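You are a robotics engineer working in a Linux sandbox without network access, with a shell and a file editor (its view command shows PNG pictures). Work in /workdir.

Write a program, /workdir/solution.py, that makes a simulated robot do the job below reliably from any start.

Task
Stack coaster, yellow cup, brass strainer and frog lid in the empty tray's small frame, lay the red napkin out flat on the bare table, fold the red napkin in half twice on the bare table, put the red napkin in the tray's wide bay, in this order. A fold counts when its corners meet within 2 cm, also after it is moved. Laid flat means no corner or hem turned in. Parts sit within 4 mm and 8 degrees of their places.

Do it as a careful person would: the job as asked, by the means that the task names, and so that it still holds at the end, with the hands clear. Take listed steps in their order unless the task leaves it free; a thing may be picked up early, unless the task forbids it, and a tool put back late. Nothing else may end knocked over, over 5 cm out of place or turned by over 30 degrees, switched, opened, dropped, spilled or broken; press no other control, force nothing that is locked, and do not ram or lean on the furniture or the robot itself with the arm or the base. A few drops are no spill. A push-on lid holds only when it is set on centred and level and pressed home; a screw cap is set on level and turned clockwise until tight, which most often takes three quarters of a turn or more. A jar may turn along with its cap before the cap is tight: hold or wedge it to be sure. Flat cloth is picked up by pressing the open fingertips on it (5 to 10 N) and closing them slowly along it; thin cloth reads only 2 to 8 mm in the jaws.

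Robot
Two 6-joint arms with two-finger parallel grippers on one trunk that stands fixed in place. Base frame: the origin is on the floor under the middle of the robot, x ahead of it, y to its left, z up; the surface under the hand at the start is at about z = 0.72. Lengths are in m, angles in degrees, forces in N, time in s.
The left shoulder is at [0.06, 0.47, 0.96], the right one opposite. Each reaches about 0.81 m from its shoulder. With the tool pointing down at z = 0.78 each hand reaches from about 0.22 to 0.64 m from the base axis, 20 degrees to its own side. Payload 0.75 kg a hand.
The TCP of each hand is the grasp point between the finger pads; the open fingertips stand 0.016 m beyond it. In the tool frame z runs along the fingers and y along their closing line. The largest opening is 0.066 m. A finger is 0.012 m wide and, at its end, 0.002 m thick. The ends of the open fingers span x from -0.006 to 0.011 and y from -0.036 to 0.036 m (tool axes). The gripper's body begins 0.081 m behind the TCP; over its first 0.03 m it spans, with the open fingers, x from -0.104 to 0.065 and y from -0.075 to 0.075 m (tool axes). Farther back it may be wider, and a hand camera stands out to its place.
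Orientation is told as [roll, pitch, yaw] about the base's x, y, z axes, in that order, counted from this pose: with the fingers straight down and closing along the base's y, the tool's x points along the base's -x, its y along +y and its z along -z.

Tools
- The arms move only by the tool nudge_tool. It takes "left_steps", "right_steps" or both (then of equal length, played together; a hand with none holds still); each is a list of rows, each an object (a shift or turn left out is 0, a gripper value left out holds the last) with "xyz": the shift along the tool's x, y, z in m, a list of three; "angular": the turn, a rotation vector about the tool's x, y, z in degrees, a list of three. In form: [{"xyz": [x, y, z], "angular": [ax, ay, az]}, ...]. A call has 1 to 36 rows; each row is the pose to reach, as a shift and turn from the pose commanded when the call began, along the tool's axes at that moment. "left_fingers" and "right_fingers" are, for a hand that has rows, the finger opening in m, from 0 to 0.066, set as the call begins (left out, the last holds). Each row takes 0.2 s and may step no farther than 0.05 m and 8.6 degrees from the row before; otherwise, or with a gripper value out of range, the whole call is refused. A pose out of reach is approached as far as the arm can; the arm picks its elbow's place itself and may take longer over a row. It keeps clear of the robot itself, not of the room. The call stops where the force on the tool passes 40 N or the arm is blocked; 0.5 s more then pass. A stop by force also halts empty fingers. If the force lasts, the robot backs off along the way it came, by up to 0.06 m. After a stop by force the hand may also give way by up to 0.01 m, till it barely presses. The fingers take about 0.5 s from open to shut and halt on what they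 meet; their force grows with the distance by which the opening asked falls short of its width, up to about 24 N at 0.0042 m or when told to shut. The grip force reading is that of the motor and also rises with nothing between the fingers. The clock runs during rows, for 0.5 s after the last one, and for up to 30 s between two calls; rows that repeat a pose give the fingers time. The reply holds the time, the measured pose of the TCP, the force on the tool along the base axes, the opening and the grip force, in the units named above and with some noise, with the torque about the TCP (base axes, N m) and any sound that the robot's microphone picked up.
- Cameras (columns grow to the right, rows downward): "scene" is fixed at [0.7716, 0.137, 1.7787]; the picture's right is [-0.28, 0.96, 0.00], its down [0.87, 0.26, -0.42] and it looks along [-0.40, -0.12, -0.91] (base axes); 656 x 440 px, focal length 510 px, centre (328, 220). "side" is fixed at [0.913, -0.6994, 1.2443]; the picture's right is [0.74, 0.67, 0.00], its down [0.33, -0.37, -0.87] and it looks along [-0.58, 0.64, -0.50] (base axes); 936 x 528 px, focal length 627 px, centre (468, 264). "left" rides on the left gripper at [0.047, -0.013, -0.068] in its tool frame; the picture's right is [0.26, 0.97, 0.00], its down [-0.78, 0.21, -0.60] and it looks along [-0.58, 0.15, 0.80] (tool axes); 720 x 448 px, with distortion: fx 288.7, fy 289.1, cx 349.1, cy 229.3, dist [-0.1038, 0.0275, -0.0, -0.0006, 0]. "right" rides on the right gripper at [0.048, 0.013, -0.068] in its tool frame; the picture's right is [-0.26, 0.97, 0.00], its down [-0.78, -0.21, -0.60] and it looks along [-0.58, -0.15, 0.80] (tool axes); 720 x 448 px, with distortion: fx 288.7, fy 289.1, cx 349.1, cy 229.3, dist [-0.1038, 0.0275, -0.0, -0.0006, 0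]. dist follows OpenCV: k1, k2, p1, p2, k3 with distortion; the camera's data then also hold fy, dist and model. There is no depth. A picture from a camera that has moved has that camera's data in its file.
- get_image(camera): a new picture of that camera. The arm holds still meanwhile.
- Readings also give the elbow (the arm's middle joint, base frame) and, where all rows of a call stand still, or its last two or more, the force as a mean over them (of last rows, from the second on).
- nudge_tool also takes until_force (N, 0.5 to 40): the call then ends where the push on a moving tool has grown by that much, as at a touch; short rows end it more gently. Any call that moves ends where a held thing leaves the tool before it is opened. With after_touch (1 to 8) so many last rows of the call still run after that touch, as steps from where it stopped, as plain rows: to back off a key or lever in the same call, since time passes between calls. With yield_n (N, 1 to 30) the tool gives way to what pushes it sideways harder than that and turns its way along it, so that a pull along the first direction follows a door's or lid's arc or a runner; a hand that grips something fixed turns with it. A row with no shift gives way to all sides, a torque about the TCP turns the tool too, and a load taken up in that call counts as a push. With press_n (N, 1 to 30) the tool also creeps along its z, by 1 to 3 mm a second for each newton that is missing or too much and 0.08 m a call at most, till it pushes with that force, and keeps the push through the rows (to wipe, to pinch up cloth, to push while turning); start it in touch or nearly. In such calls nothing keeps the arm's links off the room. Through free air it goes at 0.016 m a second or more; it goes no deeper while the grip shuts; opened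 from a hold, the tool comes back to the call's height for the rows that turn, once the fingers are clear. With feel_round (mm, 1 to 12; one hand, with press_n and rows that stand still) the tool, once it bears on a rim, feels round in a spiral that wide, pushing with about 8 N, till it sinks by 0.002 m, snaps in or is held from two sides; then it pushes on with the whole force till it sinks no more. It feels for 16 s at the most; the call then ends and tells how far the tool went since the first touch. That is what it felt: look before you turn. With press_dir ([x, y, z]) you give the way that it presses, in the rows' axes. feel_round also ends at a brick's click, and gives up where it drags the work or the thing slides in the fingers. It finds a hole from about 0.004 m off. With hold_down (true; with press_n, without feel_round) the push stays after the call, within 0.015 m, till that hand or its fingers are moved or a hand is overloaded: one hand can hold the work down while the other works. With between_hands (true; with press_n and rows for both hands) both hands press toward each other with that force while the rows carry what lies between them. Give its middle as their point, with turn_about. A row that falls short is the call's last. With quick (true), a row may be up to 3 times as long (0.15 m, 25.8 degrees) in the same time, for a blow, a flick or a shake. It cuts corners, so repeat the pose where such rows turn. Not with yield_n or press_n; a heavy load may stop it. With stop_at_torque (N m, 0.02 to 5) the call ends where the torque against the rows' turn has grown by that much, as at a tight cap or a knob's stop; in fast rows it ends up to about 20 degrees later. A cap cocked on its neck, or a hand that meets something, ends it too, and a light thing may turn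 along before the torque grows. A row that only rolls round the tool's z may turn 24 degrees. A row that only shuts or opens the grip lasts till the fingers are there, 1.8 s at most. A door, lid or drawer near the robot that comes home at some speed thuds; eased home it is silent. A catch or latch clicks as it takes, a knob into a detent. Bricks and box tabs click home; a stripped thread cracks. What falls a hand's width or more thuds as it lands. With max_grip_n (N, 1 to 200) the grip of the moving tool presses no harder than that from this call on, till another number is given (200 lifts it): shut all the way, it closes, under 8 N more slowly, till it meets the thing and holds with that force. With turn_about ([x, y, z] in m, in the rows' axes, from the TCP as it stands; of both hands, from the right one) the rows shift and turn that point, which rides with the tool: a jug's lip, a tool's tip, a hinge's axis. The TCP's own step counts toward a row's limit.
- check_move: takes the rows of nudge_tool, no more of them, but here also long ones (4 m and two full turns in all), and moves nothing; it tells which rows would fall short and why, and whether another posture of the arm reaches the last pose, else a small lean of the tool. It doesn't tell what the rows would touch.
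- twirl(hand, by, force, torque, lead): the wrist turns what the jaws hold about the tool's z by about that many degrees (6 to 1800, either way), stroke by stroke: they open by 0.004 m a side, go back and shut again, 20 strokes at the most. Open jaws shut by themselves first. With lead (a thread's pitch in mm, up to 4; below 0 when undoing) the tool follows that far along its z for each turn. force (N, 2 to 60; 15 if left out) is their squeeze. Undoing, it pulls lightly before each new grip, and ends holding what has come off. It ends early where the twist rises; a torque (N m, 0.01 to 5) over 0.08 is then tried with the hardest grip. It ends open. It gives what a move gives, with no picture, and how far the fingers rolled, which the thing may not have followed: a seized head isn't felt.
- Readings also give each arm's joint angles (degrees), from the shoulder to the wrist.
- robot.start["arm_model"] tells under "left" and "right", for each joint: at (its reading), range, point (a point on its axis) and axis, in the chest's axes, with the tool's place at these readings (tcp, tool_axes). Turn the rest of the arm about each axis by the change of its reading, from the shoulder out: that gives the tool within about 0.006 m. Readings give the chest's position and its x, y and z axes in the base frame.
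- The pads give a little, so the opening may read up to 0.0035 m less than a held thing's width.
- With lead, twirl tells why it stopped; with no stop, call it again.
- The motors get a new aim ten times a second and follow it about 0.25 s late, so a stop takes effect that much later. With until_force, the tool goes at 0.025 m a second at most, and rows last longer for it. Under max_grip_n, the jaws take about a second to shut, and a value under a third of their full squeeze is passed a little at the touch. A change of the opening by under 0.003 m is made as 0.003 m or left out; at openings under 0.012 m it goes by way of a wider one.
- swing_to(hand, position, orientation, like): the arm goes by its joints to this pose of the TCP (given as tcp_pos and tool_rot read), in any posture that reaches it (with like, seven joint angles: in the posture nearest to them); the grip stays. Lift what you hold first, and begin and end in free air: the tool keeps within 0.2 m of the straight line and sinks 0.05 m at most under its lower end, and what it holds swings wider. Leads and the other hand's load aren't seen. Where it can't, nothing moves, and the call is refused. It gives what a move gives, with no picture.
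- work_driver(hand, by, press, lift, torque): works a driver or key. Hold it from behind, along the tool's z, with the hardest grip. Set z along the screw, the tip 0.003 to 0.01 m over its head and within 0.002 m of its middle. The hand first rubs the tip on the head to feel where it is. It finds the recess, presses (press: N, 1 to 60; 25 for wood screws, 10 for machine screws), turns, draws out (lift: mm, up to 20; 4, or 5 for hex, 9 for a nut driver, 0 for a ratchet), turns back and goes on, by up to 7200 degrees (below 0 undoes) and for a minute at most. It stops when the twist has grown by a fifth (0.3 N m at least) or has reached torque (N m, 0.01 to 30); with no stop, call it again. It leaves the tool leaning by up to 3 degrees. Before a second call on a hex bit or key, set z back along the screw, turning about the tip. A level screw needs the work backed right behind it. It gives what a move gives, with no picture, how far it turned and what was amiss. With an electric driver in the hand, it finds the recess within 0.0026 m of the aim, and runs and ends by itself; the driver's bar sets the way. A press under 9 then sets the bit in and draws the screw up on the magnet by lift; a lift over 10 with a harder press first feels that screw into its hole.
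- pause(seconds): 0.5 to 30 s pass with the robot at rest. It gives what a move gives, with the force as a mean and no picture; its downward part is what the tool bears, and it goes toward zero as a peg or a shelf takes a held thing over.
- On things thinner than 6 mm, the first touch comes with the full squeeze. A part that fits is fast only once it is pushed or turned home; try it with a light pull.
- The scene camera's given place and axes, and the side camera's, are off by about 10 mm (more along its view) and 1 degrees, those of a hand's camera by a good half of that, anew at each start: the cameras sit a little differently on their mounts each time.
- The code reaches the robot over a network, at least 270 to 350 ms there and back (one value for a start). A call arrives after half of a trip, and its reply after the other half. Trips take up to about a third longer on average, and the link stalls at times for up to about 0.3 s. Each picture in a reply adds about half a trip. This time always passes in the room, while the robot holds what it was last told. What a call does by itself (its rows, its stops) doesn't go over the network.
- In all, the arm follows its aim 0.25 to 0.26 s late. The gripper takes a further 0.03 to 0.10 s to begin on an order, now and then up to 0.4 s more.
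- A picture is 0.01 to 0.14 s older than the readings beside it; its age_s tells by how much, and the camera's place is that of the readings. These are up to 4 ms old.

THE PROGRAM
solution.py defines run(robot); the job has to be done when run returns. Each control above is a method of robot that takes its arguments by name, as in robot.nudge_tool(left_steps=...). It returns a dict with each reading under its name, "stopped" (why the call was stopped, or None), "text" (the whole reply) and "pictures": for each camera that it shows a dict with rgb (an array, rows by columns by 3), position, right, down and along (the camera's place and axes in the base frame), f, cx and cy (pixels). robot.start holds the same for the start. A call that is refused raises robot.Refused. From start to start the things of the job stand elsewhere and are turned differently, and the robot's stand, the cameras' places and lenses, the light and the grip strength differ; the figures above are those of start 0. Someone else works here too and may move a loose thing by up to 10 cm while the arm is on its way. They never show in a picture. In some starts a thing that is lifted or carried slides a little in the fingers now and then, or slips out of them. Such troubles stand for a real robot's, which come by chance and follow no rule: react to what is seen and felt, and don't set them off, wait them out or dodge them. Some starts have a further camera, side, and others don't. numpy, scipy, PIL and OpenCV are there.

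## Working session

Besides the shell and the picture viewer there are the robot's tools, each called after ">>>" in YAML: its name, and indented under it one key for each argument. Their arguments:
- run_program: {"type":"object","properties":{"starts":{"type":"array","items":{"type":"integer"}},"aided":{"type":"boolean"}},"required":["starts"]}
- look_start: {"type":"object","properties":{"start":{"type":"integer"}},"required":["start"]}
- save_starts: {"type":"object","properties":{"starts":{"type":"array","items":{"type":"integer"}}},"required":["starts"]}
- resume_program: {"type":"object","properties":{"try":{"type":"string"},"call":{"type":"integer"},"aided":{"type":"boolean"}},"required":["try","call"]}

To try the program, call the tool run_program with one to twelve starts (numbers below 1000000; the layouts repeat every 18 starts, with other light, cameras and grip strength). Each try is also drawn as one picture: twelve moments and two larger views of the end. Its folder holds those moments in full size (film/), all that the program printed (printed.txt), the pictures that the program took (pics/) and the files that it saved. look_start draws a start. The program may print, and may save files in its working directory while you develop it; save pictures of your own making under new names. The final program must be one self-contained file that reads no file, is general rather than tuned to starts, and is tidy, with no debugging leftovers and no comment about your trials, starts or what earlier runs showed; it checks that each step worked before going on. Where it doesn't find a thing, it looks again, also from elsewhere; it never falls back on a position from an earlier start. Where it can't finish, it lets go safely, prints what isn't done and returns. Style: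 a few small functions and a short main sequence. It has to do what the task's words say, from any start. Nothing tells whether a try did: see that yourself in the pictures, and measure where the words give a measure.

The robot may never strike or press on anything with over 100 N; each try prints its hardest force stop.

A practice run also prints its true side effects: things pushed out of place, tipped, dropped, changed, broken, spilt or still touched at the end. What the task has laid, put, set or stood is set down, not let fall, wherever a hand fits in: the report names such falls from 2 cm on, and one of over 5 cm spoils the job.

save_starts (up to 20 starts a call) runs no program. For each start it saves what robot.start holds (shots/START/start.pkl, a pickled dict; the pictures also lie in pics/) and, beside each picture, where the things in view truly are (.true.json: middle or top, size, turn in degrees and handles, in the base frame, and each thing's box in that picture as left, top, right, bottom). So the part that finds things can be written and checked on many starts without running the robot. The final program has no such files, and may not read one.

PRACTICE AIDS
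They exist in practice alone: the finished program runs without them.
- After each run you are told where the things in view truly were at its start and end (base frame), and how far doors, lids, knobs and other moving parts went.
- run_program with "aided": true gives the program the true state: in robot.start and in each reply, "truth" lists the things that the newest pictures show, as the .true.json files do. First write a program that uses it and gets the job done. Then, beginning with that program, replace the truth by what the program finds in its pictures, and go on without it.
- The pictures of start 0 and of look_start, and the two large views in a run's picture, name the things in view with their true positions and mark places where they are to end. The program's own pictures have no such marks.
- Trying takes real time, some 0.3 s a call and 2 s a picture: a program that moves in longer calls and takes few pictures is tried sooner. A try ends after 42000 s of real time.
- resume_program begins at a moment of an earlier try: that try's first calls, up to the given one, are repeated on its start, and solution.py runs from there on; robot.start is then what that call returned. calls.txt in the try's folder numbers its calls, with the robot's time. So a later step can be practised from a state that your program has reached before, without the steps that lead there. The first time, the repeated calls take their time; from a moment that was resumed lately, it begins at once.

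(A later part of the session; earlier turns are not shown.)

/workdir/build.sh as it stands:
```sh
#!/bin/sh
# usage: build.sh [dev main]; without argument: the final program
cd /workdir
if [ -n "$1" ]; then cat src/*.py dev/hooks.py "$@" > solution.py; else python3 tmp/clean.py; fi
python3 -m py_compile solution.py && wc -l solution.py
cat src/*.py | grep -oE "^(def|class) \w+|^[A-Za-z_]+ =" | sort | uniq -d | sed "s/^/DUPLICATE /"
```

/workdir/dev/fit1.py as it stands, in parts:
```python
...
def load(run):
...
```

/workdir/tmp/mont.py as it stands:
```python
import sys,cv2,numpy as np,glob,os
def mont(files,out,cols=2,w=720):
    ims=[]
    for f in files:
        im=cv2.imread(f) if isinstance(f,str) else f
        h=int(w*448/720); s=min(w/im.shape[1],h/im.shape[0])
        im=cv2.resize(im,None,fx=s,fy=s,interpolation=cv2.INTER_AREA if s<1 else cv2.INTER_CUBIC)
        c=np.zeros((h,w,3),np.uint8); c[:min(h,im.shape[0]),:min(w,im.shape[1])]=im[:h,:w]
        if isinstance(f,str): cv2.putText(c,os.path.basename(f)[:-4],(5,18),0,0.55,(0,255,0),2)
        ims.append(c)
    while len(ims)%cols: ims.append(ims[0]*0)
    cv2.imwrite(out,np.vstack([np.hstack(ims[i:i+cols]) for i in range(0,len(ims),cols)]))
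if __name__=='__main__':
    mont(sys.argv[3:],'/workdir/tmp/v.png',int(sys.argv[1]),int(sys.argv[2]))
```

```bash
cd /workdir && cat src/g_lay.py; ls; ls src; ls runs 2>/dev/null | tail -30
```

```text
# ---------------------------------------------------------------- laying the napkin out

def lane(room, x, half):
    """The lowest and highest y along which a thing of this half width can be drawn over bare table toward x."""
    free = [y for y in np.arange(DISH.place[1], TRAY.place[1], .005)
            if room.bare([at_height([x + ahead, y], 0) for ahead in np.arange(0, SIDE, .02)], 0.005)]
    if len(free) * .005 < SIDE:
        raise Trouble("there is no room on the table for the napkin")
    half = min(half, (free[-1] - free[0]) / 2)
    return free[0] + half, free[-1] - half


def lay_site(room):
    """Where the middle of the flat napkin's near hem is to lie."""
    x = max(room.edge + .035, .29)
    return at_height([x, np.clip(0, *lane(room, x, SIDE / 2 + .05))], 0)


def take_wad(rig, arm, wad, yaw):
    """Pinches a wad of the heaped napkin lightly, at about this heading."""
    goal = cheapest(rig, arm, [(abs(turn_) + lean, hand_pose(wad, yaw + turn_, lean))
                               for turn_ in range(-70, 71, 10) for lean in range(0, 41, 5)], .06)
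    rig.travel({arm: shifted(goal, UP * .07)}, grip=.06, max_grip_n=12)
    if rig.room.top_near(wad, 0) > TABLE and not still_there(DISH, rig.look(arm)):
        return False
    rig.lower({arm: goal}, hover=.035, within=.002)
    rig.press(arm, 6, 3)
    rig.press(arm, 6, 1, grip=0)
    return arm.width > .001


def draw_out(rig, heap, site):
    """Draws the heap low out of the dish and round a bend, hand after hand, so that two corners trail flat."""
    yaw, y = DISH.yaw + 90, min(TRAY.place[1] - .225, DISH.place[1] + .39)
    wad = at_height(heap + toward(yaw - 10) * .043, .075)
    out = wad + toward(max(yaw, 70)) * .13
    bend = at_height([max(site[0] + .075, out[0] + out[1] + .04 - y), y], .065)
    way = [(wad, yaw), *zip(np.linspace(out, bend - [0, .04, 0], 6), np.linspace(yaw, 88, 6)),
           (bend + [.025, -.01, 0], 70), (bend + [.095, 0, -.015], 50)]
    for arm, about in ((rig.right, 0), (rig.left, -180)):
        part = list(takewhile(lambda station: norm((station[0] - arm.shoulder)[:2]) < .7, way))
        if len(part) < 2 or not take_wad(rig, arm, at_height(part[0][0], .008), part[0][1] + about):
            return
        twist, way = heading(arm.pose[:3, 1]) - 90 - part[0][1], way[len(part) - 1:]
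        part.append((at_height(part[-1][0], .015), part[-1][1]))
        rig.steer(*[{arm: hand_pose(tip, yaw + twist, 10)} for tip, yaw in part], speed=0.1, free=False)
        let_go(rig, [arm])
        park(rig)


def lies_open(room, outline):
    """Whether the napkin lies stretched out on the bare table, square to the robot."""
    corners = outline.corners()
    return (outline.fills(.28, .27, .02) and outline.area > .062 and room.bare(.92 * corners + .08 * outline.middle, 0)
            and abs(heading(corners[2:].sum(0) - corners[:2].sum(0))) < 12)


def dog_ear(outline):
    """Where a turned-up corner of the open napkin belongs, and the way there from its fold; or None."""
    for corner, ways in zip(outline.corners(), outline.ways()):
        place, way = outline.squared(corner, ways, .05), unit(ways.sum(0))
        if place is not None and not outline.tip_near(corner, .012, span=16, widest=113):
            return place, way * ((place - corner) @ way)
    return None


def handy(rig, arm, tip, inward, margin=.012, cost=110):
    """Whether a hand can pinch a corner there."""
    return rig.room.bare([tip], margin) and stance(rig, arm, tip, inward)[0] < cost


def fetch(rig, arm, tip, inward):
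    """Draws a corner over the bare table into the reach of the hand that is to pinch it."""
    point, shifts = tip + toward(inward) * .035, [toward(way) * by for way in range(0, 360, 20) for by in np.arange(.04, .21, .02)]
    for shift in sorted(shifts, key=lambda shift: norm(tip + shift - arm.shoulder) + 2 * norm(shift)):
        if handy(rig, arm, tip + shift, inward, .02, 100):
            bare = [place for place in np.linspace(point, point + toward(inward) * .1, 6) if rig.room.bare([place], .025)]
            return bare and tow(rig, bare[0], shift)


def best_pair(rig, outline, tried, slant):
    """A corner for each hand: best both ends of a straight hem, and not at places that have been tried.

    The hem that trailed out of the dish is the one without twists. slant tells how it was last left.
    """
    def cost(pair):
        chord = pair[1].tip - pair[0].tip
        first, last = (np.argmin(norm(outline.rim - corner.tip)) for corner in pair)
        rim = np.roll(outline.rim, -first, 0)[:(last - first) % len(outline.rim) + 1]
        bulge, askew = np.abs(np.cross(rim - rim[0], unit(chord))).max(), wrap(heading(chord) + 90)
        return (bulge + max(.17 - norm(chord), 0) / 2 + np.interp(askew, [-180, -105, 0, 105, 180], [.3, 0, 0, .005, .3])
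                + sum(max(angle - 98, 0) / 600 - .02 * handy(rig, arm, tip, inward)
                      for arm, (tip, inward, angle) in zip(rig.arms, pair))
                + abs(askew - slant) / 700
                + sum(.03 for tips in tried if norm(tips - [corner.tip for corner in pair]).max() < .045))

    pairs = [pair for pair in permutations(outline.tips(widest=140), 2) if norm(pair[0].tip - pair[1].tip) > .1]
    if not pairs:
        raise Trouble("cannot see two corners of the napkin")
    return min(pairs, key=cost)


def straighten(rig, corner):
    """Pulls the hem straight between the right hand and its other corner, and returns that as it then lies."""
    anchor, arm = corner.tip + [1.3 * max(rig.room.edge + .025 - corner.tip[0], 0), 0, 0], rig.right
    chord = arm.tip - anchor
    if norm(chord) > .23:
        return corner
    way, yaw = heading(chord) + np.clip(wrap(-40 - heading(chord)), -25, 25), heading(arm.pose[:3, 1]) - 90
    rig.steer(lifted(now([arm]), .04), *[
        {arm: hand_pose(at_height(anchor + toward(way) * away, height), yaw + share * wrap(way + 135 - yaw), 10)}
        for away, height, share in ((.205, .1, .6), (.235, .08, 1), (.24, .04, 1))], speed=0.1, free=False)
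    return Outline(rig.look(), anchor, .18).tip_near(anchor + toward(way - 90) * .04, .1, widest=125)


def spread(rig, site, half):
    """Lifts the napkin by the two held corners, twice half apart, and lays it down from its far hem to the site."""
    def hem(ahead, height, lean=10):
        return {arm: hand_pose(site + [ahead, half * side, height + arm.floor], -45 * side, lean)
                for arm, side in zip(rig.arms, (1, -1))}

    far = min(.345, .675 - site[0])
    rig.steer(lifted(now(rig.arms), .04), speed=0.08)
    rig.steer(hem(.08, .15), hem(.2, .31, 35), hem(far, .30, 55), give=(0.003, 15, 20, 15), free=False)
    rig.steer(hem(far - .005, .245, 55), hem(.205, .21, 35), hem(.125, .16, 20), hem(.055, .08), hem(.012, .025),
              give=(0.002, 15, 20, 15), speed=0.1, free=False)
    rig.steer(hem(.002, .006), speed=0.06, free=False)


def lay_by(rig, pair, site):
    """Lays the napkin out by two corners. False if it did not come to that."""
    DBG('hem', dict(zip(rig.arms, pair)))
    for arm, (tip, inward, _), least in zip(rig.arms, pair, (rig.room.edge + .02, 0)):
        if not handy(rig, arm, np.maximum(tip, [least, -1, 0]), inward):
            fetch(rig, arm, tip, inward)
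            return False
    other = pinch_corner(rig, rig.right, pair[1]) and straighten(rig, pair[0])
    if not (other and has_cloth(rig.right) and pinch_corner(rig, rig.left, other)):
        return False
    sharp = max(other.angle, pair[1].angle) < 110
    spread(rig, site, HOLD if sharp else np.clip(norm(rig.left.tip - rig.right.tip) / 2, .085, HOLD))
    rig.steer({rig.left: shifted(tilted(rig.left.pose, 135, P.get('back', 25)), -UP * .003)}, speed=0.06, free=False)
    DBG('release', rig.left)
    return True


def lay_out(rig):
    """Lays the napkin out flat on the bare table."""
    tried, slant, strokes = [], 0, count()
    for attempt in range(P.get('lay', 9)):
        outline, site = overview(rig), lay_site(rig.room)
        is_open, ear = lies_open(rig.room, outline), dog_ear(outline)
        stroking = is_open and ear and next(strokes) % 3 < 2
        if is_open and not stroking and (not ear or norm(ear[1]) < .02):
            return
        with suppress(Trouble):
            if stroking:
                stroke_out(rig, *ear)
            elif norm((outline.middle - DISH.place)[:2]) < .12:
                slant = 60
                draw_out(rig, overview(rig, .02).middle, site)
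            else:
                pair = best_pair(rig, outline, tried, slant)
                tried.append(np.array([corner.tip for corner in pair]))
                slant *= not lay_by(rig, pair, site)
        let_go(rig, rig.arms)
    raise Trouble("the napkin does not lie flat")
__pycache__
b.sh
bak
build.sh
dev
dev.txt
l.sh
lg.sh
pics
pin.sh
r.sh
res.sh
runs
shots
show.sh
solution.py
src
start0
states
tmp
v2.sh
v3.sh
v4.sh
a_base.py
b1_room.py
b2_robot.py
c_vision.py
d_survey.py
e_stack.py
f_cloth.py
g_lay.py
h_fold.py
h_turn.py
i_main.py
251_start416
251_start417
251_start418
251_start419
251_start420
251_start421
252_start422
252_start423
252_start424
252_start425
252_start426
252_start427
252_start428
252_start429
252_start430
252_start431
252_start432
252_start439
253_start433
253_start434
253_start435
253_start436
253_start437
253_start438
253_start440
253_start441
253_start442
253_start443
253_start444
253_start445
```

```bash
cd /workdir && cat > tmp/chk.py <<'E'
import sys,glob,json,cv2,numpy as np
from scipy import ndimage
def dims(f):
    im=cv2.imread(f); j=json.load(open(f[:-4]+'.json')); R=np.array([j['right'],j['down'],j['along']]); p=np.array(j['position'])
    def warp(mx,my,r,s):
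        x,y=np.meshgrid(np.linspace(r,-r,s)+mx,np.linspace(r,-r,s)+my,indexing='ij'); q=(np.dstack([x,y,0*x+.723])-p)@R.T
        w=cv2.remap(im,(q[...,0]/q[...,2]*j['f']+j['cx']).astype('f'),(q[...,1]/q[...,2]*j['f']+j['cy']).astype('f'),cv2.INTER_LINEAR)
        b,g,r=w.astype('f').transpose(2,0,1); m=((r>1.7*g)&(r>60)&(b>.7*g)).astype('uint8')
        m=cv2.morphologyEx(m,cv2.MORPH_OPEN,np.ones((3,3)))
        k,l,st,_=cv2.connectedComponentsWithStats(m)
        return (l==1+np.argmax(st[1:,4])) if k>1 else None,x,y
    m,x,y=warp(.45,.05,.55,220)
    if m is None: return None
    c=x[m].mean(),y[m].mean()
    m,x,y=warp(*c,.2,401)
    if m is None: return None
    rim=max(cv2.findContours(m.astype('uint8'),cv2.RETR_EXTERNAL,cv2.CHAIN_APPROX_NONE)[0],key=cv2.contourArea)
    _,s,a=cv2.minAreaRect(rim)
    if a>45: s=s[::-1]
    return '%s:%3.0fx%3.0f/%.2f'%(f[-13:-10],s[0],s[1],cv2.contourArea(rim)/s[0]/s[1])
for d in sys.argv[1:]:
    fs=sorted(glob.glob(f'{d}/pics/*_scene.png')); k=[int(f[-13:-10]) for f in fs]
    fs=[f for f,a,b in zip(fs,k,k[1:]+[9999]) if b-a>4][-6:]
    print(d[5:],*[dims(f) for f in fs])
E
time python3 tmp/chk.py runs/252_* runs/253_*; python3 tmp/m253.py; grep -n "def look_over" -A32 src/*.py | cut -d- -f3- | head -60
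```

```text
252_start422 228:235x247/0.65 253:284x276/0.91 345:287x141/0.92 384:146x143/0.94 391:146x145/0.94 427:142x144/0.94
252_start423 311:216x233/0.73 331:281x261/0.90 390:286x134/0.91 435:145x138/0.89 442:149x137/0.88 476:147x139/0.83
252_start424 247:283x268/0.87 325:292x144/0.89 370:132x147/0.87 377:131x149/0.87 404:130x148/0.86 439:124x159/0.81
252_start425 235:177x257/0.61 255:283x275/0.90 388:285x138/0.92 428:139x144/0.88 435:140x144/0.88 472:143x146/0.93
252_start426 235:235x256/0.72 245:253x188/0.81 264:275x262/0.90 307:276x145/0.90 348:139x145/0.90 385:151x146/0.81
252_start427 202:222x174/0.71 212:219x232/0.70 233:281x272/0.91 306:283x137/0.90 348:144x139/0.94 382:143x142/0.93
252_start428 209:214x175/0.79 219:231x231/0.73 240:277x269/0.90 296:284x136/0.92 339:136x145/0.91 374:143x145/0.86
252_start429 198:204x190/0.58 209:218x217/0.60 229:277x271/0.91 339:278x139/0.94 383:144x144/0.88 421:159x143/0.84
252_start430 222:224x227/0.69 243:277x265/0.90 314:284x148/0.87 355:148x153/0.83 362:150x153/0.84 395:159x153/0.76
252_start431 181:207x176/0.86 192:224x236/0.81 213:277x266/0.91 272:278x134/0.92 315:142x139/0.90 350:141x142/0.92
252_start432 440:129x147/0.88 467:120x159/0.89 493:120x156/0.89 521:124x152/0.86 548:131x149/0.75 577: 98x186/0.61
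252_start439 240:269x266/0.91 255:275x264/0.91 272:272x267/0.92 319:280x135/0.90 361:135x149/0.89 397:126x142/0.90
253_start433 266:236x238/0.77 286:273x264/0.91 323:278x132/0.93 365:136x138/0.92 372:138x138/0.92 407:144x138/0.87
253_start434 231:277x263/0.89 251:279x262/0.89 270:279x266/0.90 314:278x139/0.92 355:139x148/0.89 389:141x143/0.89
253_start435 248:221x175/0.70 257:226x237/0.65 279:278x267/0.91 325:278x138/0.92 365:136x143/0.92 400:138x142/0.92
253_start436 325:155x150/0.88 332:162x147/0.87 360:150x148/0.89 388:138x146/0.89 417:132x143/0.83 449:135x157/0.89
253_start437 211:221x137/0.71 221:211x244/0.68 242:277x270/0.91 285:279x134/0.92 328:134x137/0.95 366:143x141/0.90
253_start438 232:240x228/0.60 253:279x275/0.90 294:284x138/0.92 333:154x143/0.90 340:155x143/0.91 374:148x143/0.93
253_start440 236:232x245/0.62 256:280x271/0.91 330:278x138/0.91 370:145x144/0.92 377:145x145/0.92 410:140x140/0.94
253_start441 239:224x223/0.59 260:277x268/0.90 315:281x137/0.91 358:148x138/0.89 365:149x138/0.93 398:148x141/0.88
253_start442 192:226x243/0.75 213:277x268/0.90 272:273x138/0.91 311:140x144/0.92 318:143x143/0.91 353:141x140/0.89
253_start443 219:248x244/0.73 240:284x271/0.90 341:287x144/0.88 382:148x141/0.91 389:149x143/0.90 424:143x152/0.84
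253_start444 265:255x199/0.79 274:242x234/0.79 294:277x269/0.89 338:283x137/0.92 381:140x151/0.90 418:151x141/0.78
253_start445 263:278x270/0.91 319:283x136/0.91 362:149x141/0.93 390:144x138/0.93 423:144x139/0.85 457:203x134/0.74
422 xy 13.0 3D 13.4 layers 2,3,4 vs bottom [0 4] [1 2] [ 1 -9]
423 xy 15.0 3D 17.0 layers 2,3,4 vs bottom [ 0 11] [ 0 15] [-2  5]
424 xy 30.1 3D 31.8 layers 2,3,4 vs bottom [6 7] [ 24 -12] [30  3]
425 xy 8.5 3D 8.6 layers 2,3,4 vs bottom [-1  6] [-1  5] [ 2 -2]
426 xy 52.8 3D 53.0 layers 2,3,4 vs bottom [17 50] [ 5 42] [11 38]
427 xy 9.2 3D 11.6 layers 2,3,4 vs bottom [-2  8] [-2  9] [-4  3]
428 xy 20.1 3D 20.9 layers 2,3,4 vs bottom [0 3] [ 0 -6] [ -2 -17]
429 xy 40.3 3D 47.9 layers 2,3,4 vs bottom [17 13] [13 22] [10 39]
430 xy 77.9 3D 78.3 layers 2,3,4 vs bottom [ 25 -25] [ 36 -47] [ 32 -71]
431 xy 19.7 3D 20.9 layers 2,3,4 vs bottom [-1  3] [-9 -4] [ -9 -15]
432 xy 95.6 3D 96.7 layers 2,3,4 vs bottom [ 5 11] [ 26 -50] [ 16 -84]
439 xy 11.2 3D 17.2 layers 2,3,4 vs bottom [4 1] [10 -5] [ 8 -6]
433 xy 23.4 3D 24.4 layers 2,3,4 vs bottom [2 4] [ 0 -5] [ -6 -18]
434 xy 19.1 3D 20.0 layers 2,3,4 vs bottom [4 2] [ 4 -4] [  6 -17]
435 xy 13.9 3D 15.6 layers 2,3,4 vs bottom [-1  4] [-2 -1] [-6 -9]
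436 xy 36.2 3D 36.9 layers 2,3,4 vs bottom [ 8 22] [18 23] [33 15]
437 xy 23.2 3D 23.3 layers 2,3,4 vs bottom [0 3] [  1 -10] [ -3 -20]
438 xy 18.7 3D 18.7 layers 2,3,4 vs bottom [1 8] [-5 18] [-9 11]
440 xy 19.1 3D 19.7 layers 2,3,4 vs bottom [1 2] [ 4 -5] [  3 -17]
441 xy 21.4 3D 21.4 layers 2,3,4 vs bottom [2 8] [-4 21] [-2 10]
442 xy 24.7 3D 25.2 layers 2,3,4 vs bottom [  8 -12] [ 12 -16] [  9 -23]
443 xy 45.2 3D 45.9 layers 2,3,4 vs bottom [-3 20] [-4 21] [-40  21]
444 xy 32.0 3D 32.1 layers 2,3,4 vs bottom [0 6] [  9 -13] [  8 -25]
445 xy 184.6 3D 184.7 layers 2,3,4 vs bottom [-1 60] [-15 131] [-41 180]
src/d_survey.py:166:def look_over(rig):
    """A scene picture with the hands out of the way. Finds the tray and the dish again if they have moved."""
    park(rig)
    view = rig.look()
    for thing in (TRAY, DISH):
        pose, score = thing.spot(view, thing.place - .12, thing.place + .12, cell=0.004)
        if score > 0.45 and norm(pose[:3, 3] - thing.place) > .015:
            thing.put(pose)
            thing.fit([view])
            mark(rig.room, thing)
    return view
real	0m1.904s
user	0m1.892s
sys	0m0.290s
```

```bash
cd /workdir && tail -30 runs/251_start421/printed.txt | cut -c1-220; cat res.sh; ls -t tmp/*.py | head -20
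```

```text
#!/bin/sh
# res.sh N [pattern of pics] [n pics per run] [cols] [width]: results of the last N runs
cd /workdir; f=""
for r in $(ls -d runs/* | tail -$1); do echo $r; grep -E "^RES|Error|Trouble" $r/dev.txt $r/printed.txt -h | cut -c1-220; f="$f $(ls $r/pics/*.png | grep -E "${2:-side|left|right}" | tail -${3:-3})"; done
python3 tmp/mont.py ${4:-3} ${5:-480} $f
tmp/chk.py
tmp/uv.py
tmp/m253.py
tmp/e6.py
tmp/uc.py
tmp/us.py
tmp/m252.py
tmp/e5.py
tmp/e4.py
tmp/undef.py
tmp/e3.py
tmp/e2.py
tmp/dry6.py
tmp/dry5.py
tmp/e1.py
tmp/st27.py
tmp/clean.py
tmp/st26.py
tmp/st25.py
tmp/dry3.py
```

```bash
cd /workdir && cat l.sh; ls runs/251_start421; grep -E "^RES" runs/251_start421/dev.txt | tail -32 | cut -c1-260; grep -n "def DBG" -A12 dev/*.py | grep -c . ; cat b.sh
```

```text
#!/bin/sh
# l.sh RUN [regex] [width]: RES lines
for d in runs/$1_*; do echo "== $d"; grep ^RES $d/dev.txt | grep -E "${2:-.}" | cut -c5-${3:-200} | sed 's/, /,/g; s/  */ /g'; done
calls.txt
dev.txt
film
film.png
log.pkl
pics
printed.txt
solution.py
top01.png
top02.png
top03.png
top04.png
RES  pinched 0.0022 hd88 t20>49 [48, 139, 8] moved [[-1, 2, -1], [-2, 2, -1], [-5, 11, -3], [-4, 14, -1]] [(144, -11.1), (144, -11.3), (141, -11.8), (139, -12.6)]
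RES  sight ([-10, -3], [[-23, 38, 2], [2, -1, 4]])
RES  slide hd43 t58>-94 [96, 47, -10] [-12, 119, 24] [[-23, 38, 2], [2, -1, 3], [43, 94, 13], [-19, 61, 3]]
RES  slide hd45 t58>-94 [94, 42, -1] [46, 123, 6] [[-23, 38, 2], [2, -1, 4], [44, 93, 12], [-19, 62, 3]]
RES  slide hd44 t58>-95 [94, 42, -3] [48, 124, 25] [[-23, 38, 3], [2, -1, 4], [57, 102, 6], [-19, 63, 4]]
RES  slide hd-2 t58>-81 [93, 34, -29] [52, 26, 21] [[-22, 38, 5], [2, -1, 3], [28, 81, 2], [32, 27, 45]]
RES  taken True [0.0014, 0.0022] [[4, 71, -56], [-31, 60, -28], [54, 47, -20], [-1, -3, -30]] [61, 26, 115]
RES  overview 0.0188 [129, 175] 14 0.83 [140, 107, 136, 121] (0.28, 0.76)
RES end -1 [454, 9] -76 [[-6, -7, 5], [29, -37, 3], [36, 54, 2], [-2, 9, 7]]
RES  crease [-1, 143]
RES  eased [[0, -1, 6]] [0.0088]
RES  pinched 0.0022 hd-255 t23>78 [15, 126, 10] moved [[0, 0, 0], [-1, 1, 0], [1, 1, 0], [-6, 6, -1]] [(132, -9.3), (133, -9.0), (129, -10.5), (128, -10.7)]
RES  sight ([-11, -9], [[4, 3, 3], [39, -29, 3], [3, 27, 4]])
RES  slide hd38 t59>-94 [103, 46, -22] [-11, 115, 24] [[4, 3, 3], [39, -29, 3], [56, 82, 2], [2, 27, 3]]
RES  slide hd40 t61>-98 [96, 47, -8] [49, 113, 5] [[4, 3, 3], [39, -28, 3], [56, 82, 2], [3, 27, 4]]
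RES  slide hd39 t60>-97 [98, 45, -11] [48, 118, 25] [[4, 3, 4], [39, -28, 3], [50, 97, 4], [3, 38, 3]]
RES  slide hd15 t54>-82 [89, 33, -17] [53, 27, 20] [[4, 3, 5], [39, -28, 3], [47, 67, 2], [30, 12, 42]]
RES  taken True [0.0016, 0.0022] [[-21, 58, -33], [-53, 39, -6], [41, 35, 9], [-8, -3, -32]] [63, 27, 108]
RES  overview 0.0186 [133, 174] 18 0.81 [115, 128, 137, 120] (0.27, 0.769)
RES end -1 [451, 9] -78 [[-7, -6, 5], [23, -39, 3], [40, 52, 2], [1, 25, 4]]
RES  crease [9, 118]
RES  eased [[0, 1, 3]] [0.0085]
RES  pinched 0.0 hd-258 t22>84 [15, 101, 8] moved [[6, -9, 0], [8, -8, 0], [3, -8, 1], [3, -12, 1]] [(110, -4.9), (110, -5.1), (104, -6.2), (101, -7.1)]
RES  taken False [0.0661, 0.0] [[-9, 10, 77], [-41, -18, 94], [49, -28, 101], [18, 5, 80]] False
RES  overview 0.0187 [131, 177] 15 0.8 [111, 125, 138, 120] (0.27, 0.768)
RES end -1 [458, 7] -81 [[-5, -8, 5], [26, -41, 3], [41, 49, 3], [2, 20, 5]]
RES  crease [10, 115]
RES  eased [[0, -1, 3]] [0.0085]
RES  pinched 0.0 hd-261 t21>75 [24, 94, 5] moved [[10, -16, 0], [14, -12, 0], [4, -11, -1], [8, -15, 0]] [(105, -6.6), (107, -6.8), (98, -8.8), (95, -9.4)]
RES  taken False [0.0661, 0.0] [[-18, 1, 76], [-48, -30, 95], [43, -33, 100], [10, -3, 79]] False
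RES STOW 3D 91 xy 91 [[12, 22, 5], [47, -8, 3], [-42, -28, 2], [-15, 13, 5]] box [-38, -505] [98, -359] (0.28, 0.768)
RES Trouble cannot pick up the folded napkin
56
#!/bin/sh
cd /workdir; rm -rf tmp/lock; mkdir tmp/lock; ./build.sh dev/st.py dev/pt.py dev/log3.py dev/var.py dev/x44.py "$@"
```

```bash
cd /workdir && for r in 244 245 246 247 248 249 250 251; do ./l.sh $r "^RES +(F1|F2|STOW|ear)" 112 | sed 's/ box.*//; s/3D [0-9]* //' | tr '\n' ' ' | sed 's/== runs\//\n/g' | grep STOW | cut -c1-250; done
```

```text
247_start379 STOW xy 28 [[4,0,7],[0,17,12],[0,-11,9],[-5,-7,11]] 
248_start386 F1 True T-B left [20,10,1] right [10,12,7]  ear [33] F2 True xy 21 [[-11,-4,1],[8,6,3],[-2,-1,3],[5,-3,7]] STOW xy 22 [[0,0,8],[2,12,12],[0,-3,10],[-1,-10,17]] 
248_start387 F1 True T-B left [8,7,8] right [1,16,4]  ear [35] F2 True xy 13 [[-4,-7,1],[4,2,2],[1,-1,3],[-2,6,10]] STOW xy 21 [[-5,-10,6],[-2,3,9],[4,-2,17],[2,10,17]] 
248_start388 F1 True T-B left [6,11,5] right [14,16,0]  ear [33] F2 True xy 15 [[-4,-6,1],[1,4,3],[0,-7,3],[2,8,6]] STOW xy 23 [[2,-10,11],[4,5,18],[-2,-9,13],[-3,13,16]] 
248_start390 F1 True T-B left [10,7,0] right [8,10,-2]  ear [36] F2 True xy 14 [[0,-3,1],[2,10,1],[-1,-4,5],[-2,-2,7]] STOW xy 6 [[1,4,1],[1,0,2],[2,-2,8],[-3,-2,9]] 
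248_start391 F1 True T-B left [3,11,2] right [1,10,8]  ear [31] F2 True xy 18 [[0,-10,1],[-1,3,1],[-6,8,1],[7,0,7]] STOW xy 14 [[5,-6,12],[0,8,10],[0,1,11],[-5,-5,18]] 
248_start392 F1 True T-B left [4,13,6] right [-4,25,5]  ear [46] F2 True xy 25 [[-8,-13,1],[-6,3,2],[7,1,1],[7,8,7]] STOW xy 50 [[-8,3,7],[-13,17,15],[23,-18,7],[-1,-3,14]] 
248_start393 F1 True T-B left [5,11,2] right [11,24,8]  ear [31] F2 False xy 146 [[-4,25,1],[19,37,1],[24,34,1],[-39,-97,40]] STOW xy 209 [[31,30,7],[32,49,7],[34,39,7],[-96,-117,10]] 
248_start394 F1 True T-B left [7,9,7] right [4,12,7]  ear [45] F2 True xy 21 [[-2,-12,1],[4,-2,1],[-3,8,1],[2,7,1]] STOW xy 17 [[4,-10,8],[3,-1,8],[-1,7,7],[-6,3,9]] 
248_start395 F1 True T-B left [8,9,4] right [8,9,8]  ear [37] F2 True xy 17 [[-1,-6,1],[8,2,4],[-8,8,1],[3,-3,7]] STOW xy 18 [[5,-3,7],[1,10,8],[-3,1,9],[-3,-8,15]] 
248_start396 F1 True T-B left [4,12,6] right [8,12,7]  ear [46] F2 True xy 23 [[-7,-12,1],[-2,-2,1],[2,10,1],[6,3,8]] STOW xy 13 [[-3,-6,7],[-5,5,8],[8,2,12],[2,-1,13]] 
248_start397 F1 True T-B left [0,10,5] right [9,18,6]  ear [46] F2 True xy 24 [[-7,3,1],[-3,9,2],[2,0,2],[9,-12,9]] STOW xy 41 [[-5,4,7],[-12,22,17],[9,-14,15],[7,-12,23]] 
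249_start398 F1 True T-B left [12,20,4] right [21,27,3]  ear [35] F2 True xy 23 [[-10,-7,1],[-3,12,5],[9,-8,1],[5,3,7]] STOW xy 30 [[-3,-2,7],[1,17,9],[3,-13,8],[0,-3,14]] 
249_start399 F1 True T-B left [9,39,-3] right [5,17,5]  ear [42] F2 True xy 42 [[-6,-23,9],[0,19,4],[3,1,9],[4,5,15]] STOW xy 39 [[-4,-18,12],[5,20,25],[1,-1,24],[-2,-2,28]] 
249_start400 F1 True T-B left [8,8,3] right [3,3,8]  ear [43] F2 True xy 17 [[-5,-3,1],[5,3,3],[-7,5,1],[7,-7,6]] STOW xy 19 [[-6,11,7],[7,-3,7],[1,-1,7],[-3,-6,12]] 
249_start401 F1 True T-B left [9,42,0] right [16,30,9]  ear [31] F2 True xy 48 [[-8,-31,5],[-4,17,2],[5,4,4],[7,11,14]] STOW xy 53 [[2,-32,10],[-1,21,11],[1,3,14],[-4,7,22]] 
249_start402 F1 True T-B left [12,10,4] right [9,22,0]  ear [41] F2 True xy 15 [[-7,-3,1],[2,10,5],[3,-1,5],[2,-5,7]] STOW xy 21 [[4,-1,8],[1,12,16],[-1,-4,12],[-4,-9,14]] 
249_start403 F1 True T-B left [29,-9,3] right [8,-3,8]  ear [46] F2 True xy 46 [[-24,10,3],[6,4,3],[3,0,3],[15,-15,5]] STOW xy 70 [[2,15,8],[5,34,9],[14,-36,7],[-22,-11,13]] 
249_start404 F1 True T-B left [4,11,7] right [11,16,0]  ear [39] F2 True xy 11 [[1,-6,1],[2,5,5],[-2,0,7],[0,0,9]] STOW xy 22 [[9,-2,10],[-5,13,17],[-1,-2,13],[-1,-9,14]] 
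249_start405 F1 True T-B left [10,11,5] right [0,25,10]  ear [35] F2 True xy 40 [[-4,2,1],[4,8,7],[-11,13,17],[11,-22,18]] STOW xy 35 [[-5,8,7],[6,11,10],[-6,4,30],[7,-24,13]] 
249_start407 F1 True T-B left [3,8,0] right [7,10,9]  ear [43] F2 True xy 17 [[-1,-6,1],[4,-1,1],[-9,9,1],[6,-1,7]] STOW xy 13 [[4,-6,7],[3,0,8],[-3,6,7],[-4,-2,14]] 
249_start412 F1 True T-B left [7,10,3] right [8,13,4]  ear [38] F2 True xy 11 [[-4,-6,1],[0,5,1],[-1,4,2],[5,-3,4]] STOW xy 14 [[4,-8,7],[0,7,7],[-1,3,8],[-4,-2,9]] 
251_start409 F1 True T-B left [3,6,5] right [10,3,5]  ear [42] F2 True xy 8 [[-3,-5,1],[0,1,1],[1,3,2],[4,0,3]] STOW xy 18 [[0,4,9],[2,8,11],[0,0,10],[-3,-10,10]] 
251_start410 F1 True T-B left [3,9,1] right [12,7,10]  ear [46] F2 True xy 18 [[1,-11,1],[3,-2,1],[0,7,1],[-3,7,5]] STOW xy 16 [[6,-8,7],[4,0,8],[-4,6,8],[-6,0,13]] 
251_start411 F1 True T-B left [27,-4,-9] right [14,-11,3]  ear [46] F2 True xy 45 [[-26,10,2],[4,-2,1],[11,11,1],[10,-18,9]] STOW xy 51 [[-19,18,10],[3,5,8],[12,4,19],[5,-27,20]] 
251_start413 F1 True T-B left [6,8,3] right [7,8,12]  ear [43] F2 True xy 11 [[1,-6,1],[3,5,2],[-4,4,2],[1,-1,8]] STOW xy 22 [[0,-2,7],[-1,12,8],[0,-1,14],[0,-10,28]] 
251_start415 F1 True T-B left [4,3,4] right [13,7,13]  ear [46] F2 True xy 10 [[-5,-4,1],[1,1,1],[4,2,3],[1,2,7]] STOW xy 10 [[1,-2,8],[2,4,8],[-1,3,9],[-4,-5,15]] 
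251_start416 F1 True T-B left [8,1,8] right [12,-1,11]  ear [31] F2 True xy 39 [[-18,6,2],[-9,8,3],[12,0,1],[16,-15,5]] STOW xy 29 [[-9,8,7],[-7,11,10],[9,-5,8],[6,-15,13]] 
251_start417 F1 True T-B left [7,6,4] right [13,8,10]  ear [39] F2 True xy 51 [[-7,0,1],[2,6,2],[0,23,10],[4,-28,25]] STOW xy 17 [[1,-8,7],[1,1,8],[3,9,16],[-7,-3,26]] 
251_start418 F1 True T-B left [12,-2,5] right [13,3,11]  ear [39] F2 True xy 25 [[-15,1,1],[3,-1,1],[2,7,1],[9,-6,8]] STOW xy 10 [[1,-3,7],[1,4,7],[1,5,8],[-2,-6,15]] 
251_start419 F1 True T-B left [8,10,2] right [8,17,10]  ear [44] F2 True xy 20 [[0,-12,1],[7,0,2],[-6,4,3],[-1,8,4]] STOW xy 16 [[0,-1,7],[9,-2,9],[-7,2,9],[-2,0,11]] 
251_start420 F1 True T-B left [-38,24,-14] right [12,24,9]  ear [42] F2 True xy 64 [[5,3,5],[-35,17,5],[7,-9,16],[23,-12,19]] STOW xy 98 [[-12,15,12],[-42,22,17],[15,-4,11],[40,-32,19]] 
251_start421 F1 True T-B left [45,-16,-3] right [-23,-30,1]  ear [46] F2 True xy 113 [[7,7,3],[41,-24,4],[-64,18,1],[15,0,3]] STOW xy 91 [[12,22,5],[47,-8,3],[-42,-28,2],[-15,13,5]] 
```

```bash
cd /workdir && for s in 248_start391 248_start396 249_start404 251_start409 251_start413 251_start419; do echo == $s; grep ^RES runs/$s/dev.txt | sed -n '/F2 /,$p' | grep -E "end -1|slide|taken|carry|off|STOW" | cut -c5-200 | sed 's/, /,/g; s/  */ /g; s/ box.*//'; done; grep -n -A8 "'carry'\|'taken'\|'slide'" dev/log3.py | cut -c1-260 | head -40
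```

```text
== 248_start391
end -1 [484,78] -92 [[3,3,1],[-10,5,1],[-15,10,1],[-7,-3,7]]
 slide hd24 t59>-98 [87,51,-34] [-13,99,15] [[19,2,1],[6,2,1],[3,5,1],[5,6,8]]
 slide hd25 t58>-97 [90,47,-29] [48,99,5] [[18,3,1],[6,2,1],[2,4,1],[5,6,8]]
 slide hd28 t59>-99 [88,49,-26] [50,99,28] [[18,2,1],[5,0,1],[2,2,1],[5,3,8]]
 slide hd-2 t57>-98 [77,50,-31] [52,28,16] [[32,-14,11],[21,-13,17],[20,-13,18],[30,-14,29]]
 taken True [0.0026,0.0023] [[-42,10,-19],[-39,12,-32],[-39,11,-31],[-39,-8,-28]] [61,28,95]
 carry up 0.0026 hd-1 t30>-2 [10,-363,187] [[-47,3,-15],[-46,5,-31],[-44,2,-31],[-39,-15,-27]]
 carry lay 0.0026 hd0 t30>-8 [-4,-30,158] [[-46,3,-15],[-44,6,-30],[-43,4,-31],[-39,-13,-27]]
 carry lay 0.0026 hd-0 t31>-63 [23,31,100] [[-44,5,-17],[-43,5,-31],[-42,4,-31],[-39,-11,-27]]
 carry lay 0.0026 hd0 t41>-72 [44,75,27] [[-43,4,-15],[-42,5,-29],[-40,2,-29],[-38,-12,-26]]
 off [469,531] [[3,-7,12],[-3,7,10],[-3,0,11],[-7,-6,18]] tip [-56,5,75]
STOW 3D 16 xy 14 [[5,-6,12],[0,8,10],[0,1,11],[-5,-5,18]]
== 248_start396
end -1 [493,26] -84 [[16,6,1],[6,0,1],[-4,-7,1],[3,-9,8]]
 slide hd30 t65>-115 [79,67,-7] [-12,103,17] [[22,11,0],[14,5,1],[3,-2,1],[10,-2,7]]
 slide hd30 t65>-115 [78,65,3] [48,104,6] [[22,11,0],[13,7,1],[3,2,1],[11,-1,8]]
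 slide hd31 t64>-115 [78,65,2] [48,103,24] [[22,12,0],[13,7,1],[3,3,1],[10,0,9]]
 slide hd6 t53>-90 [78,41,-14] [50,29,15] [[41,-6,14],[31,-8,23],[25,-20,21],[31,-15,29]]
 taken True [0.0024,0.0027] [[-34,6,-10],[-34,-1,-24],[-48,1,-28],[-42,-8,-26]] [60,29,95]
 carry up 0.0024 hd6 t31>5 [17,-336,196] [[-34,0,-8],[-32,-7,-22],[-46,-9,-27],[-37,-16,-24]]
 carry lay 0.0024 hd-1 t30>-9 [-5,-29,158] [[-33,1,-10],[-32,-5,-24],[-45,-7,-29],[-37,-14,-26]]
 carry lay 0.0024 hd-1 t31>-65 [22,29,101] [[-32,2,-11],[-33,-4,-25],[-46,-4,-30],[-38,-13,-28]]
 carry lay 0.0024 hd-1 t42>-73 [45,73,27] [[-32,3,-11],[-33,-3,-25],[-47,-2,-30],[-40,-10,-27]]
 off [469,426] [[1,-6,7],[-1,6,8],[12,3,12],[6,-1,13]] tip [-46,6,74]
STOW 3D 14 xy 13 [[-3,-6,7],[-5,5,8],[8,2,12],[2,-1,13]]
== 249_start404
end -1 [480,24] -85 [[6,-2,1],[-5,-4,4],[2,-1,6],[2,-3,9]]
 slide hd29 t65>-116 [77,68,-5] [-11,103,18] [[13,6,1],[1,4,3],[9,7,6],[10,7,8]]
 slide hd29 t65>-116 [77,66,4] [46,103,6] [[12,8,1],[1,6,7],[11,7,8],[14,5,11]]
 slide hd29 t64>-117 [77,66,3] [49,104,24] [[11,13,2],[0,4,7],[11,5,8],[15,1,9]]
 slide hd5 t53>-92 [76,42,-12] [50,30,14] [[30,-12,12],[20,-14,34],[32,-12,30],[35,-11,32]]
 taken True [0.0023,0.002] [[-40,16,-20],[-38,1,-40],[-38,-3,-28],[-38,-9,-26]] [60,30,95]
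 carry up 0.0023 hd6 t31>5 [14,-339,196] [[-45,13,-22],[-40,-7,-43],[-39,-14,-31],[-37,-18,-29]]
 carry lay 0.0023 hd1 t31>-8 [-3,-31,158] [[-46,14,-21],[-40,-5,-42],[-40,-12,-30],[-38,-15,-28]]
 carry lay 0.0023 hd-0 t31>-64 [22,30,102] [[-43,12,-20],[-39,-6,-42],[-40,-10,-30],[-39,-14,-27]]
 carry lay 0.0023 hd0 t42>-72 [44,73,26] [[-43,13,-19],[-41,-2,-41],[-40,-11,-29],[-39,-14,-26]]
 off [468,450] [[7,-8,10],[-7,8,17],[-3,-8,13],[-3,-15,14]] tip [-52,-12,74]
STOW 3D 22 xy 22 [[9,-2,10],[-5,13,17],[-1,-2,13],[-1,-9,14]]
== 251_start409
end -1 [480,129] -75 [[3,2,1],[-2,-2,1],[-4,-4,2],[0,-6,3]]
 slide hd37 t55>-95 [86,47,-22] [-14,106,18] [[7,10,1],[2,5,1],[2,4,2],[8,5,3]]
 slide hd38 t55>-95 [85,44,-13] [49,102,5] [[7,11,1],[2,5,2],[3,2,2],[11,0,2]]
 slide hd42 t58>-97 [85,48,-12] [50,105,27] [[7,12,4],[3,3,4],[4,2,4],[11,-2,3]]
 slide hd16 t50>-81 [81,34,-25] [51,26,15] [[31,-9,27],[30,-12,35],[32,-12,33],[38,-9,33]]
 taken True [0.0023,0.0023] [[-30,9,-25],[-33,8,-31],[-34,4,-30],[-31,-3,-23]] [62,26,96]
 carry up 0.0023 hd15 t30>15 [24,-351,191] [[-31,7,-24],[-34,5,-30],[-34,3,-28],[-31,-7,-22]]
 carry lay 0.0023 hd0 t30>-7 [-5,-29,156] [[-29,8,-25],[-32,6,-30],[-33,3,-29],[-29,-6,-22]]
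 carry lay 0.0023 hd-0 t31>-64 [21,29,102] [[-29,7,-24],[-32,5,-30],[-32,2,-28],[-29,-7,-22]]
 carry lay 0.0023 hd-1 t42>-72 [45,76,27] [[-28,5,-22],[-31,4,-28],[-32,2,-27],[-29,-6,-20]]
 off [455,538] [[-1,-2,9],[1,2,11],[-1,-6,10],[-4,-16,10]] tip [-42,0,75]
STOW 3D 18 xy 18 [[0,4,9],[2,8,11],[0,0,10],[-3,-10,10]]
== 251_start413
end -1 [483,84] -78 [[5,-1,1],[-5,-5,2],[-6,2,2],[0,-2,8]]
 slide hd36 t65>-109 [80,66,-16] [-16,103,17] [[14,3,1],[5,-2,2],[4,4,2],[12,1,8]]
 slide hd37 t65>-109 [80,63,-6] [49,103,7] [[13,8,3],[4,1,5],[6,7,6],[15,1,9]]
 slide hd36 t64>-109 [80,63,-8] [50,104,26] [[13,9,5],[3,0,7],[6,6,8],[17,-3,11]]
 slide hd13 t53>-84 [84,39,-24] [49,27,13] [[36,3,2],[22,-14,32],[28,-13,28],[39,-13,32]]
 taken True [0.0028,0.0022] [[-29,15,-5],[-37,3,-38],[-37,-3,-31],[-37,-9,-24]] [59,27,95]
 carry up 0.0028 hd12 t30>12 [64,-332,193] [[-31,14,-4],[-38,-5,-37],[-38,-4,-31],[-37,-11,-22]]
 carry lay 0.0028 hd-1 t31>-9 [-5,-30,157] [[-29,15,-6],[-36,-4,-38],[-35,-3,-32],[-35,-10,-23]]
 carry lay 0.0028 hd-1 t31>-65 [21,29,102] [[-26,13,-5],[-34,-1,-38],[-34,-5,-31],[-33,-12,-24]]
 carry lay 0.0028 hd-0 t42>-73 [44,74,26] [[-27,12,-4],[-34,-1,-37],[-34,-6,-30],[-34,-13,-23]]
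 off [415,482] [[1,-7,7],[-1,7,8],[1,-6,14],[1,-15,28]] tip [-41,0,74]
STOW 3D 29 xy 22 [[0,-2,7],[-1,12,8],[0,-1,14],[0,-10,28]]
== 251_start419
end -1 [485,71] -98 [[9,3,1],[-4,-2,2],[-6,11,3],[-11,7,4]]
 slide hd39 t58>-100 [85,55,-14] [-12,99,18] [[19,9,1],[6,3,1],[4,17,2],[0,12,3]]
 slide hd38 t58>-100 [88,51,-10] [46,100,6] [[19,9,1],[5,5,1],[3,17,2],[-1,13,3]]
 slide hd39 t58>-100 [88,51,-11] [48,101,27] [[18,9,1],[5,5,1],[3,18,2],[-1,13,4]]
 slide hd-8 t58>-86 [96,42,-44] [51,26,18] [[30,-6,24],[21,-11,33],[19,2,37],[18,-4,39]]
 taken True [0.0027,0.0023] [[-33,9,-15],[-39,2,-28],[-29,3,-32],[-35,-2,-32]] [60,26,95]
 carry up 0.0027 hd-8 t30>-8 [12,-366,187] [[-35,3,-14],[-40,-3,-28],[-30,-4,-32],[-37,-7,-31]]
 carry lay 0.0027 hd0 t30>-7 [-4,-30,157] [[-35,2,-16],[-40,-5,-29],[-31,-3,-33],[-37,-8,-32]]
 carry lay 0.0027 hd0 t31>-63 [22,30,102] [[-35,2,-16],[-41,-4,-29],[-31,-4,-33],[-37,-7,-31]]
 carry lay 0.0027 hd0 t42>-72 [45,74,26] [[-33,5,-15],[-39,1,-28],[-30,-3,-33],[-35,-9,-30]]
 off [458,536] [[-5,0,7],[5,-1,9],[-12,3,9],[-7,1,11]] tip [-46,1,74]
STOW 3D 16 xy 16 [[0,-1,7],[9,-2,9],[-7,2,9],[-2,0,11]]
73:    if n=='slide': end,B=a; c=O4(tc()); log('RES  slide',show(B.pose),jj(B),EU(end,lowtip(B)-end.corner),EU(end,c[held_idx(end)]-end.corner)); pics(rig,B)
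74-    if n=='far':
75-        far=a[0]; c=O4(tc()); o=far.corner; log('RES  far',mm(o[:2]),'c',EU(far,c-o),'tips',[EU(far,x.tip-o) for x in rig.arms],[show(x.pose) for x in rig.arms],[x.width for x in rig.arms])
76-    if n=='off': c=O4(tc()); o=at_height(c[:2].mean(0),0); log('RES  off',mm(o[:2]),mm(c-o),'tip',mm(a[0].tip-o))
77:    if n=='carry':
78-        c=O4(tc()); L=rig.left; log('RES  carry',a[0],L.width,show(L.pose),mm(L.tip-TRAY.place),[inhand(L,p) for p in c])
79-        if P.get('pics',1): SPY[0].get_image(camera='scene')
80:    if n=='taken':
81-        end,r=a; B=rig.arms[::end.side][1]; c=O4(tc()); SPY[0].get_image(camera=rig.arms[::end.side][0].side); log('RES  taken',r,[x.width for x in rig.arms],[inhand(B,p) for p in c[2 if end.side>0 else 0:]],r and mm([*end.bite[:2],end.span]))
82-        if P.get('once'): raise Trouble('once')
83-    if n=='hem': c=tc(False); log('RES  hem',a[0] and [(nearest(c,t[0]),int(1000*norm(t[0]-c[nearest(c,t[0])]))) for t in a[0].values()],mm((c-lay_site(rig.room))[:,:2]))
84-def h_room(r,rig): log('RES room',fin(tc()),mm(tc(False).mean(0)-TRAY.place))
85-wrapfn('make_room',h_room)
86-def h_drag(r,rig,p,by): log('RES  tow',mm(p[:2]),mm(by[:2]),mm(tc()[:,:2]))
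87-wrapfn('tow',h_drag)
88-def fin(c): c=O4(c); return f"3D {wide(c)} xy {wide(c*[1,1,0])} {mm(c-at_height(c.mean(0),0))}"
```

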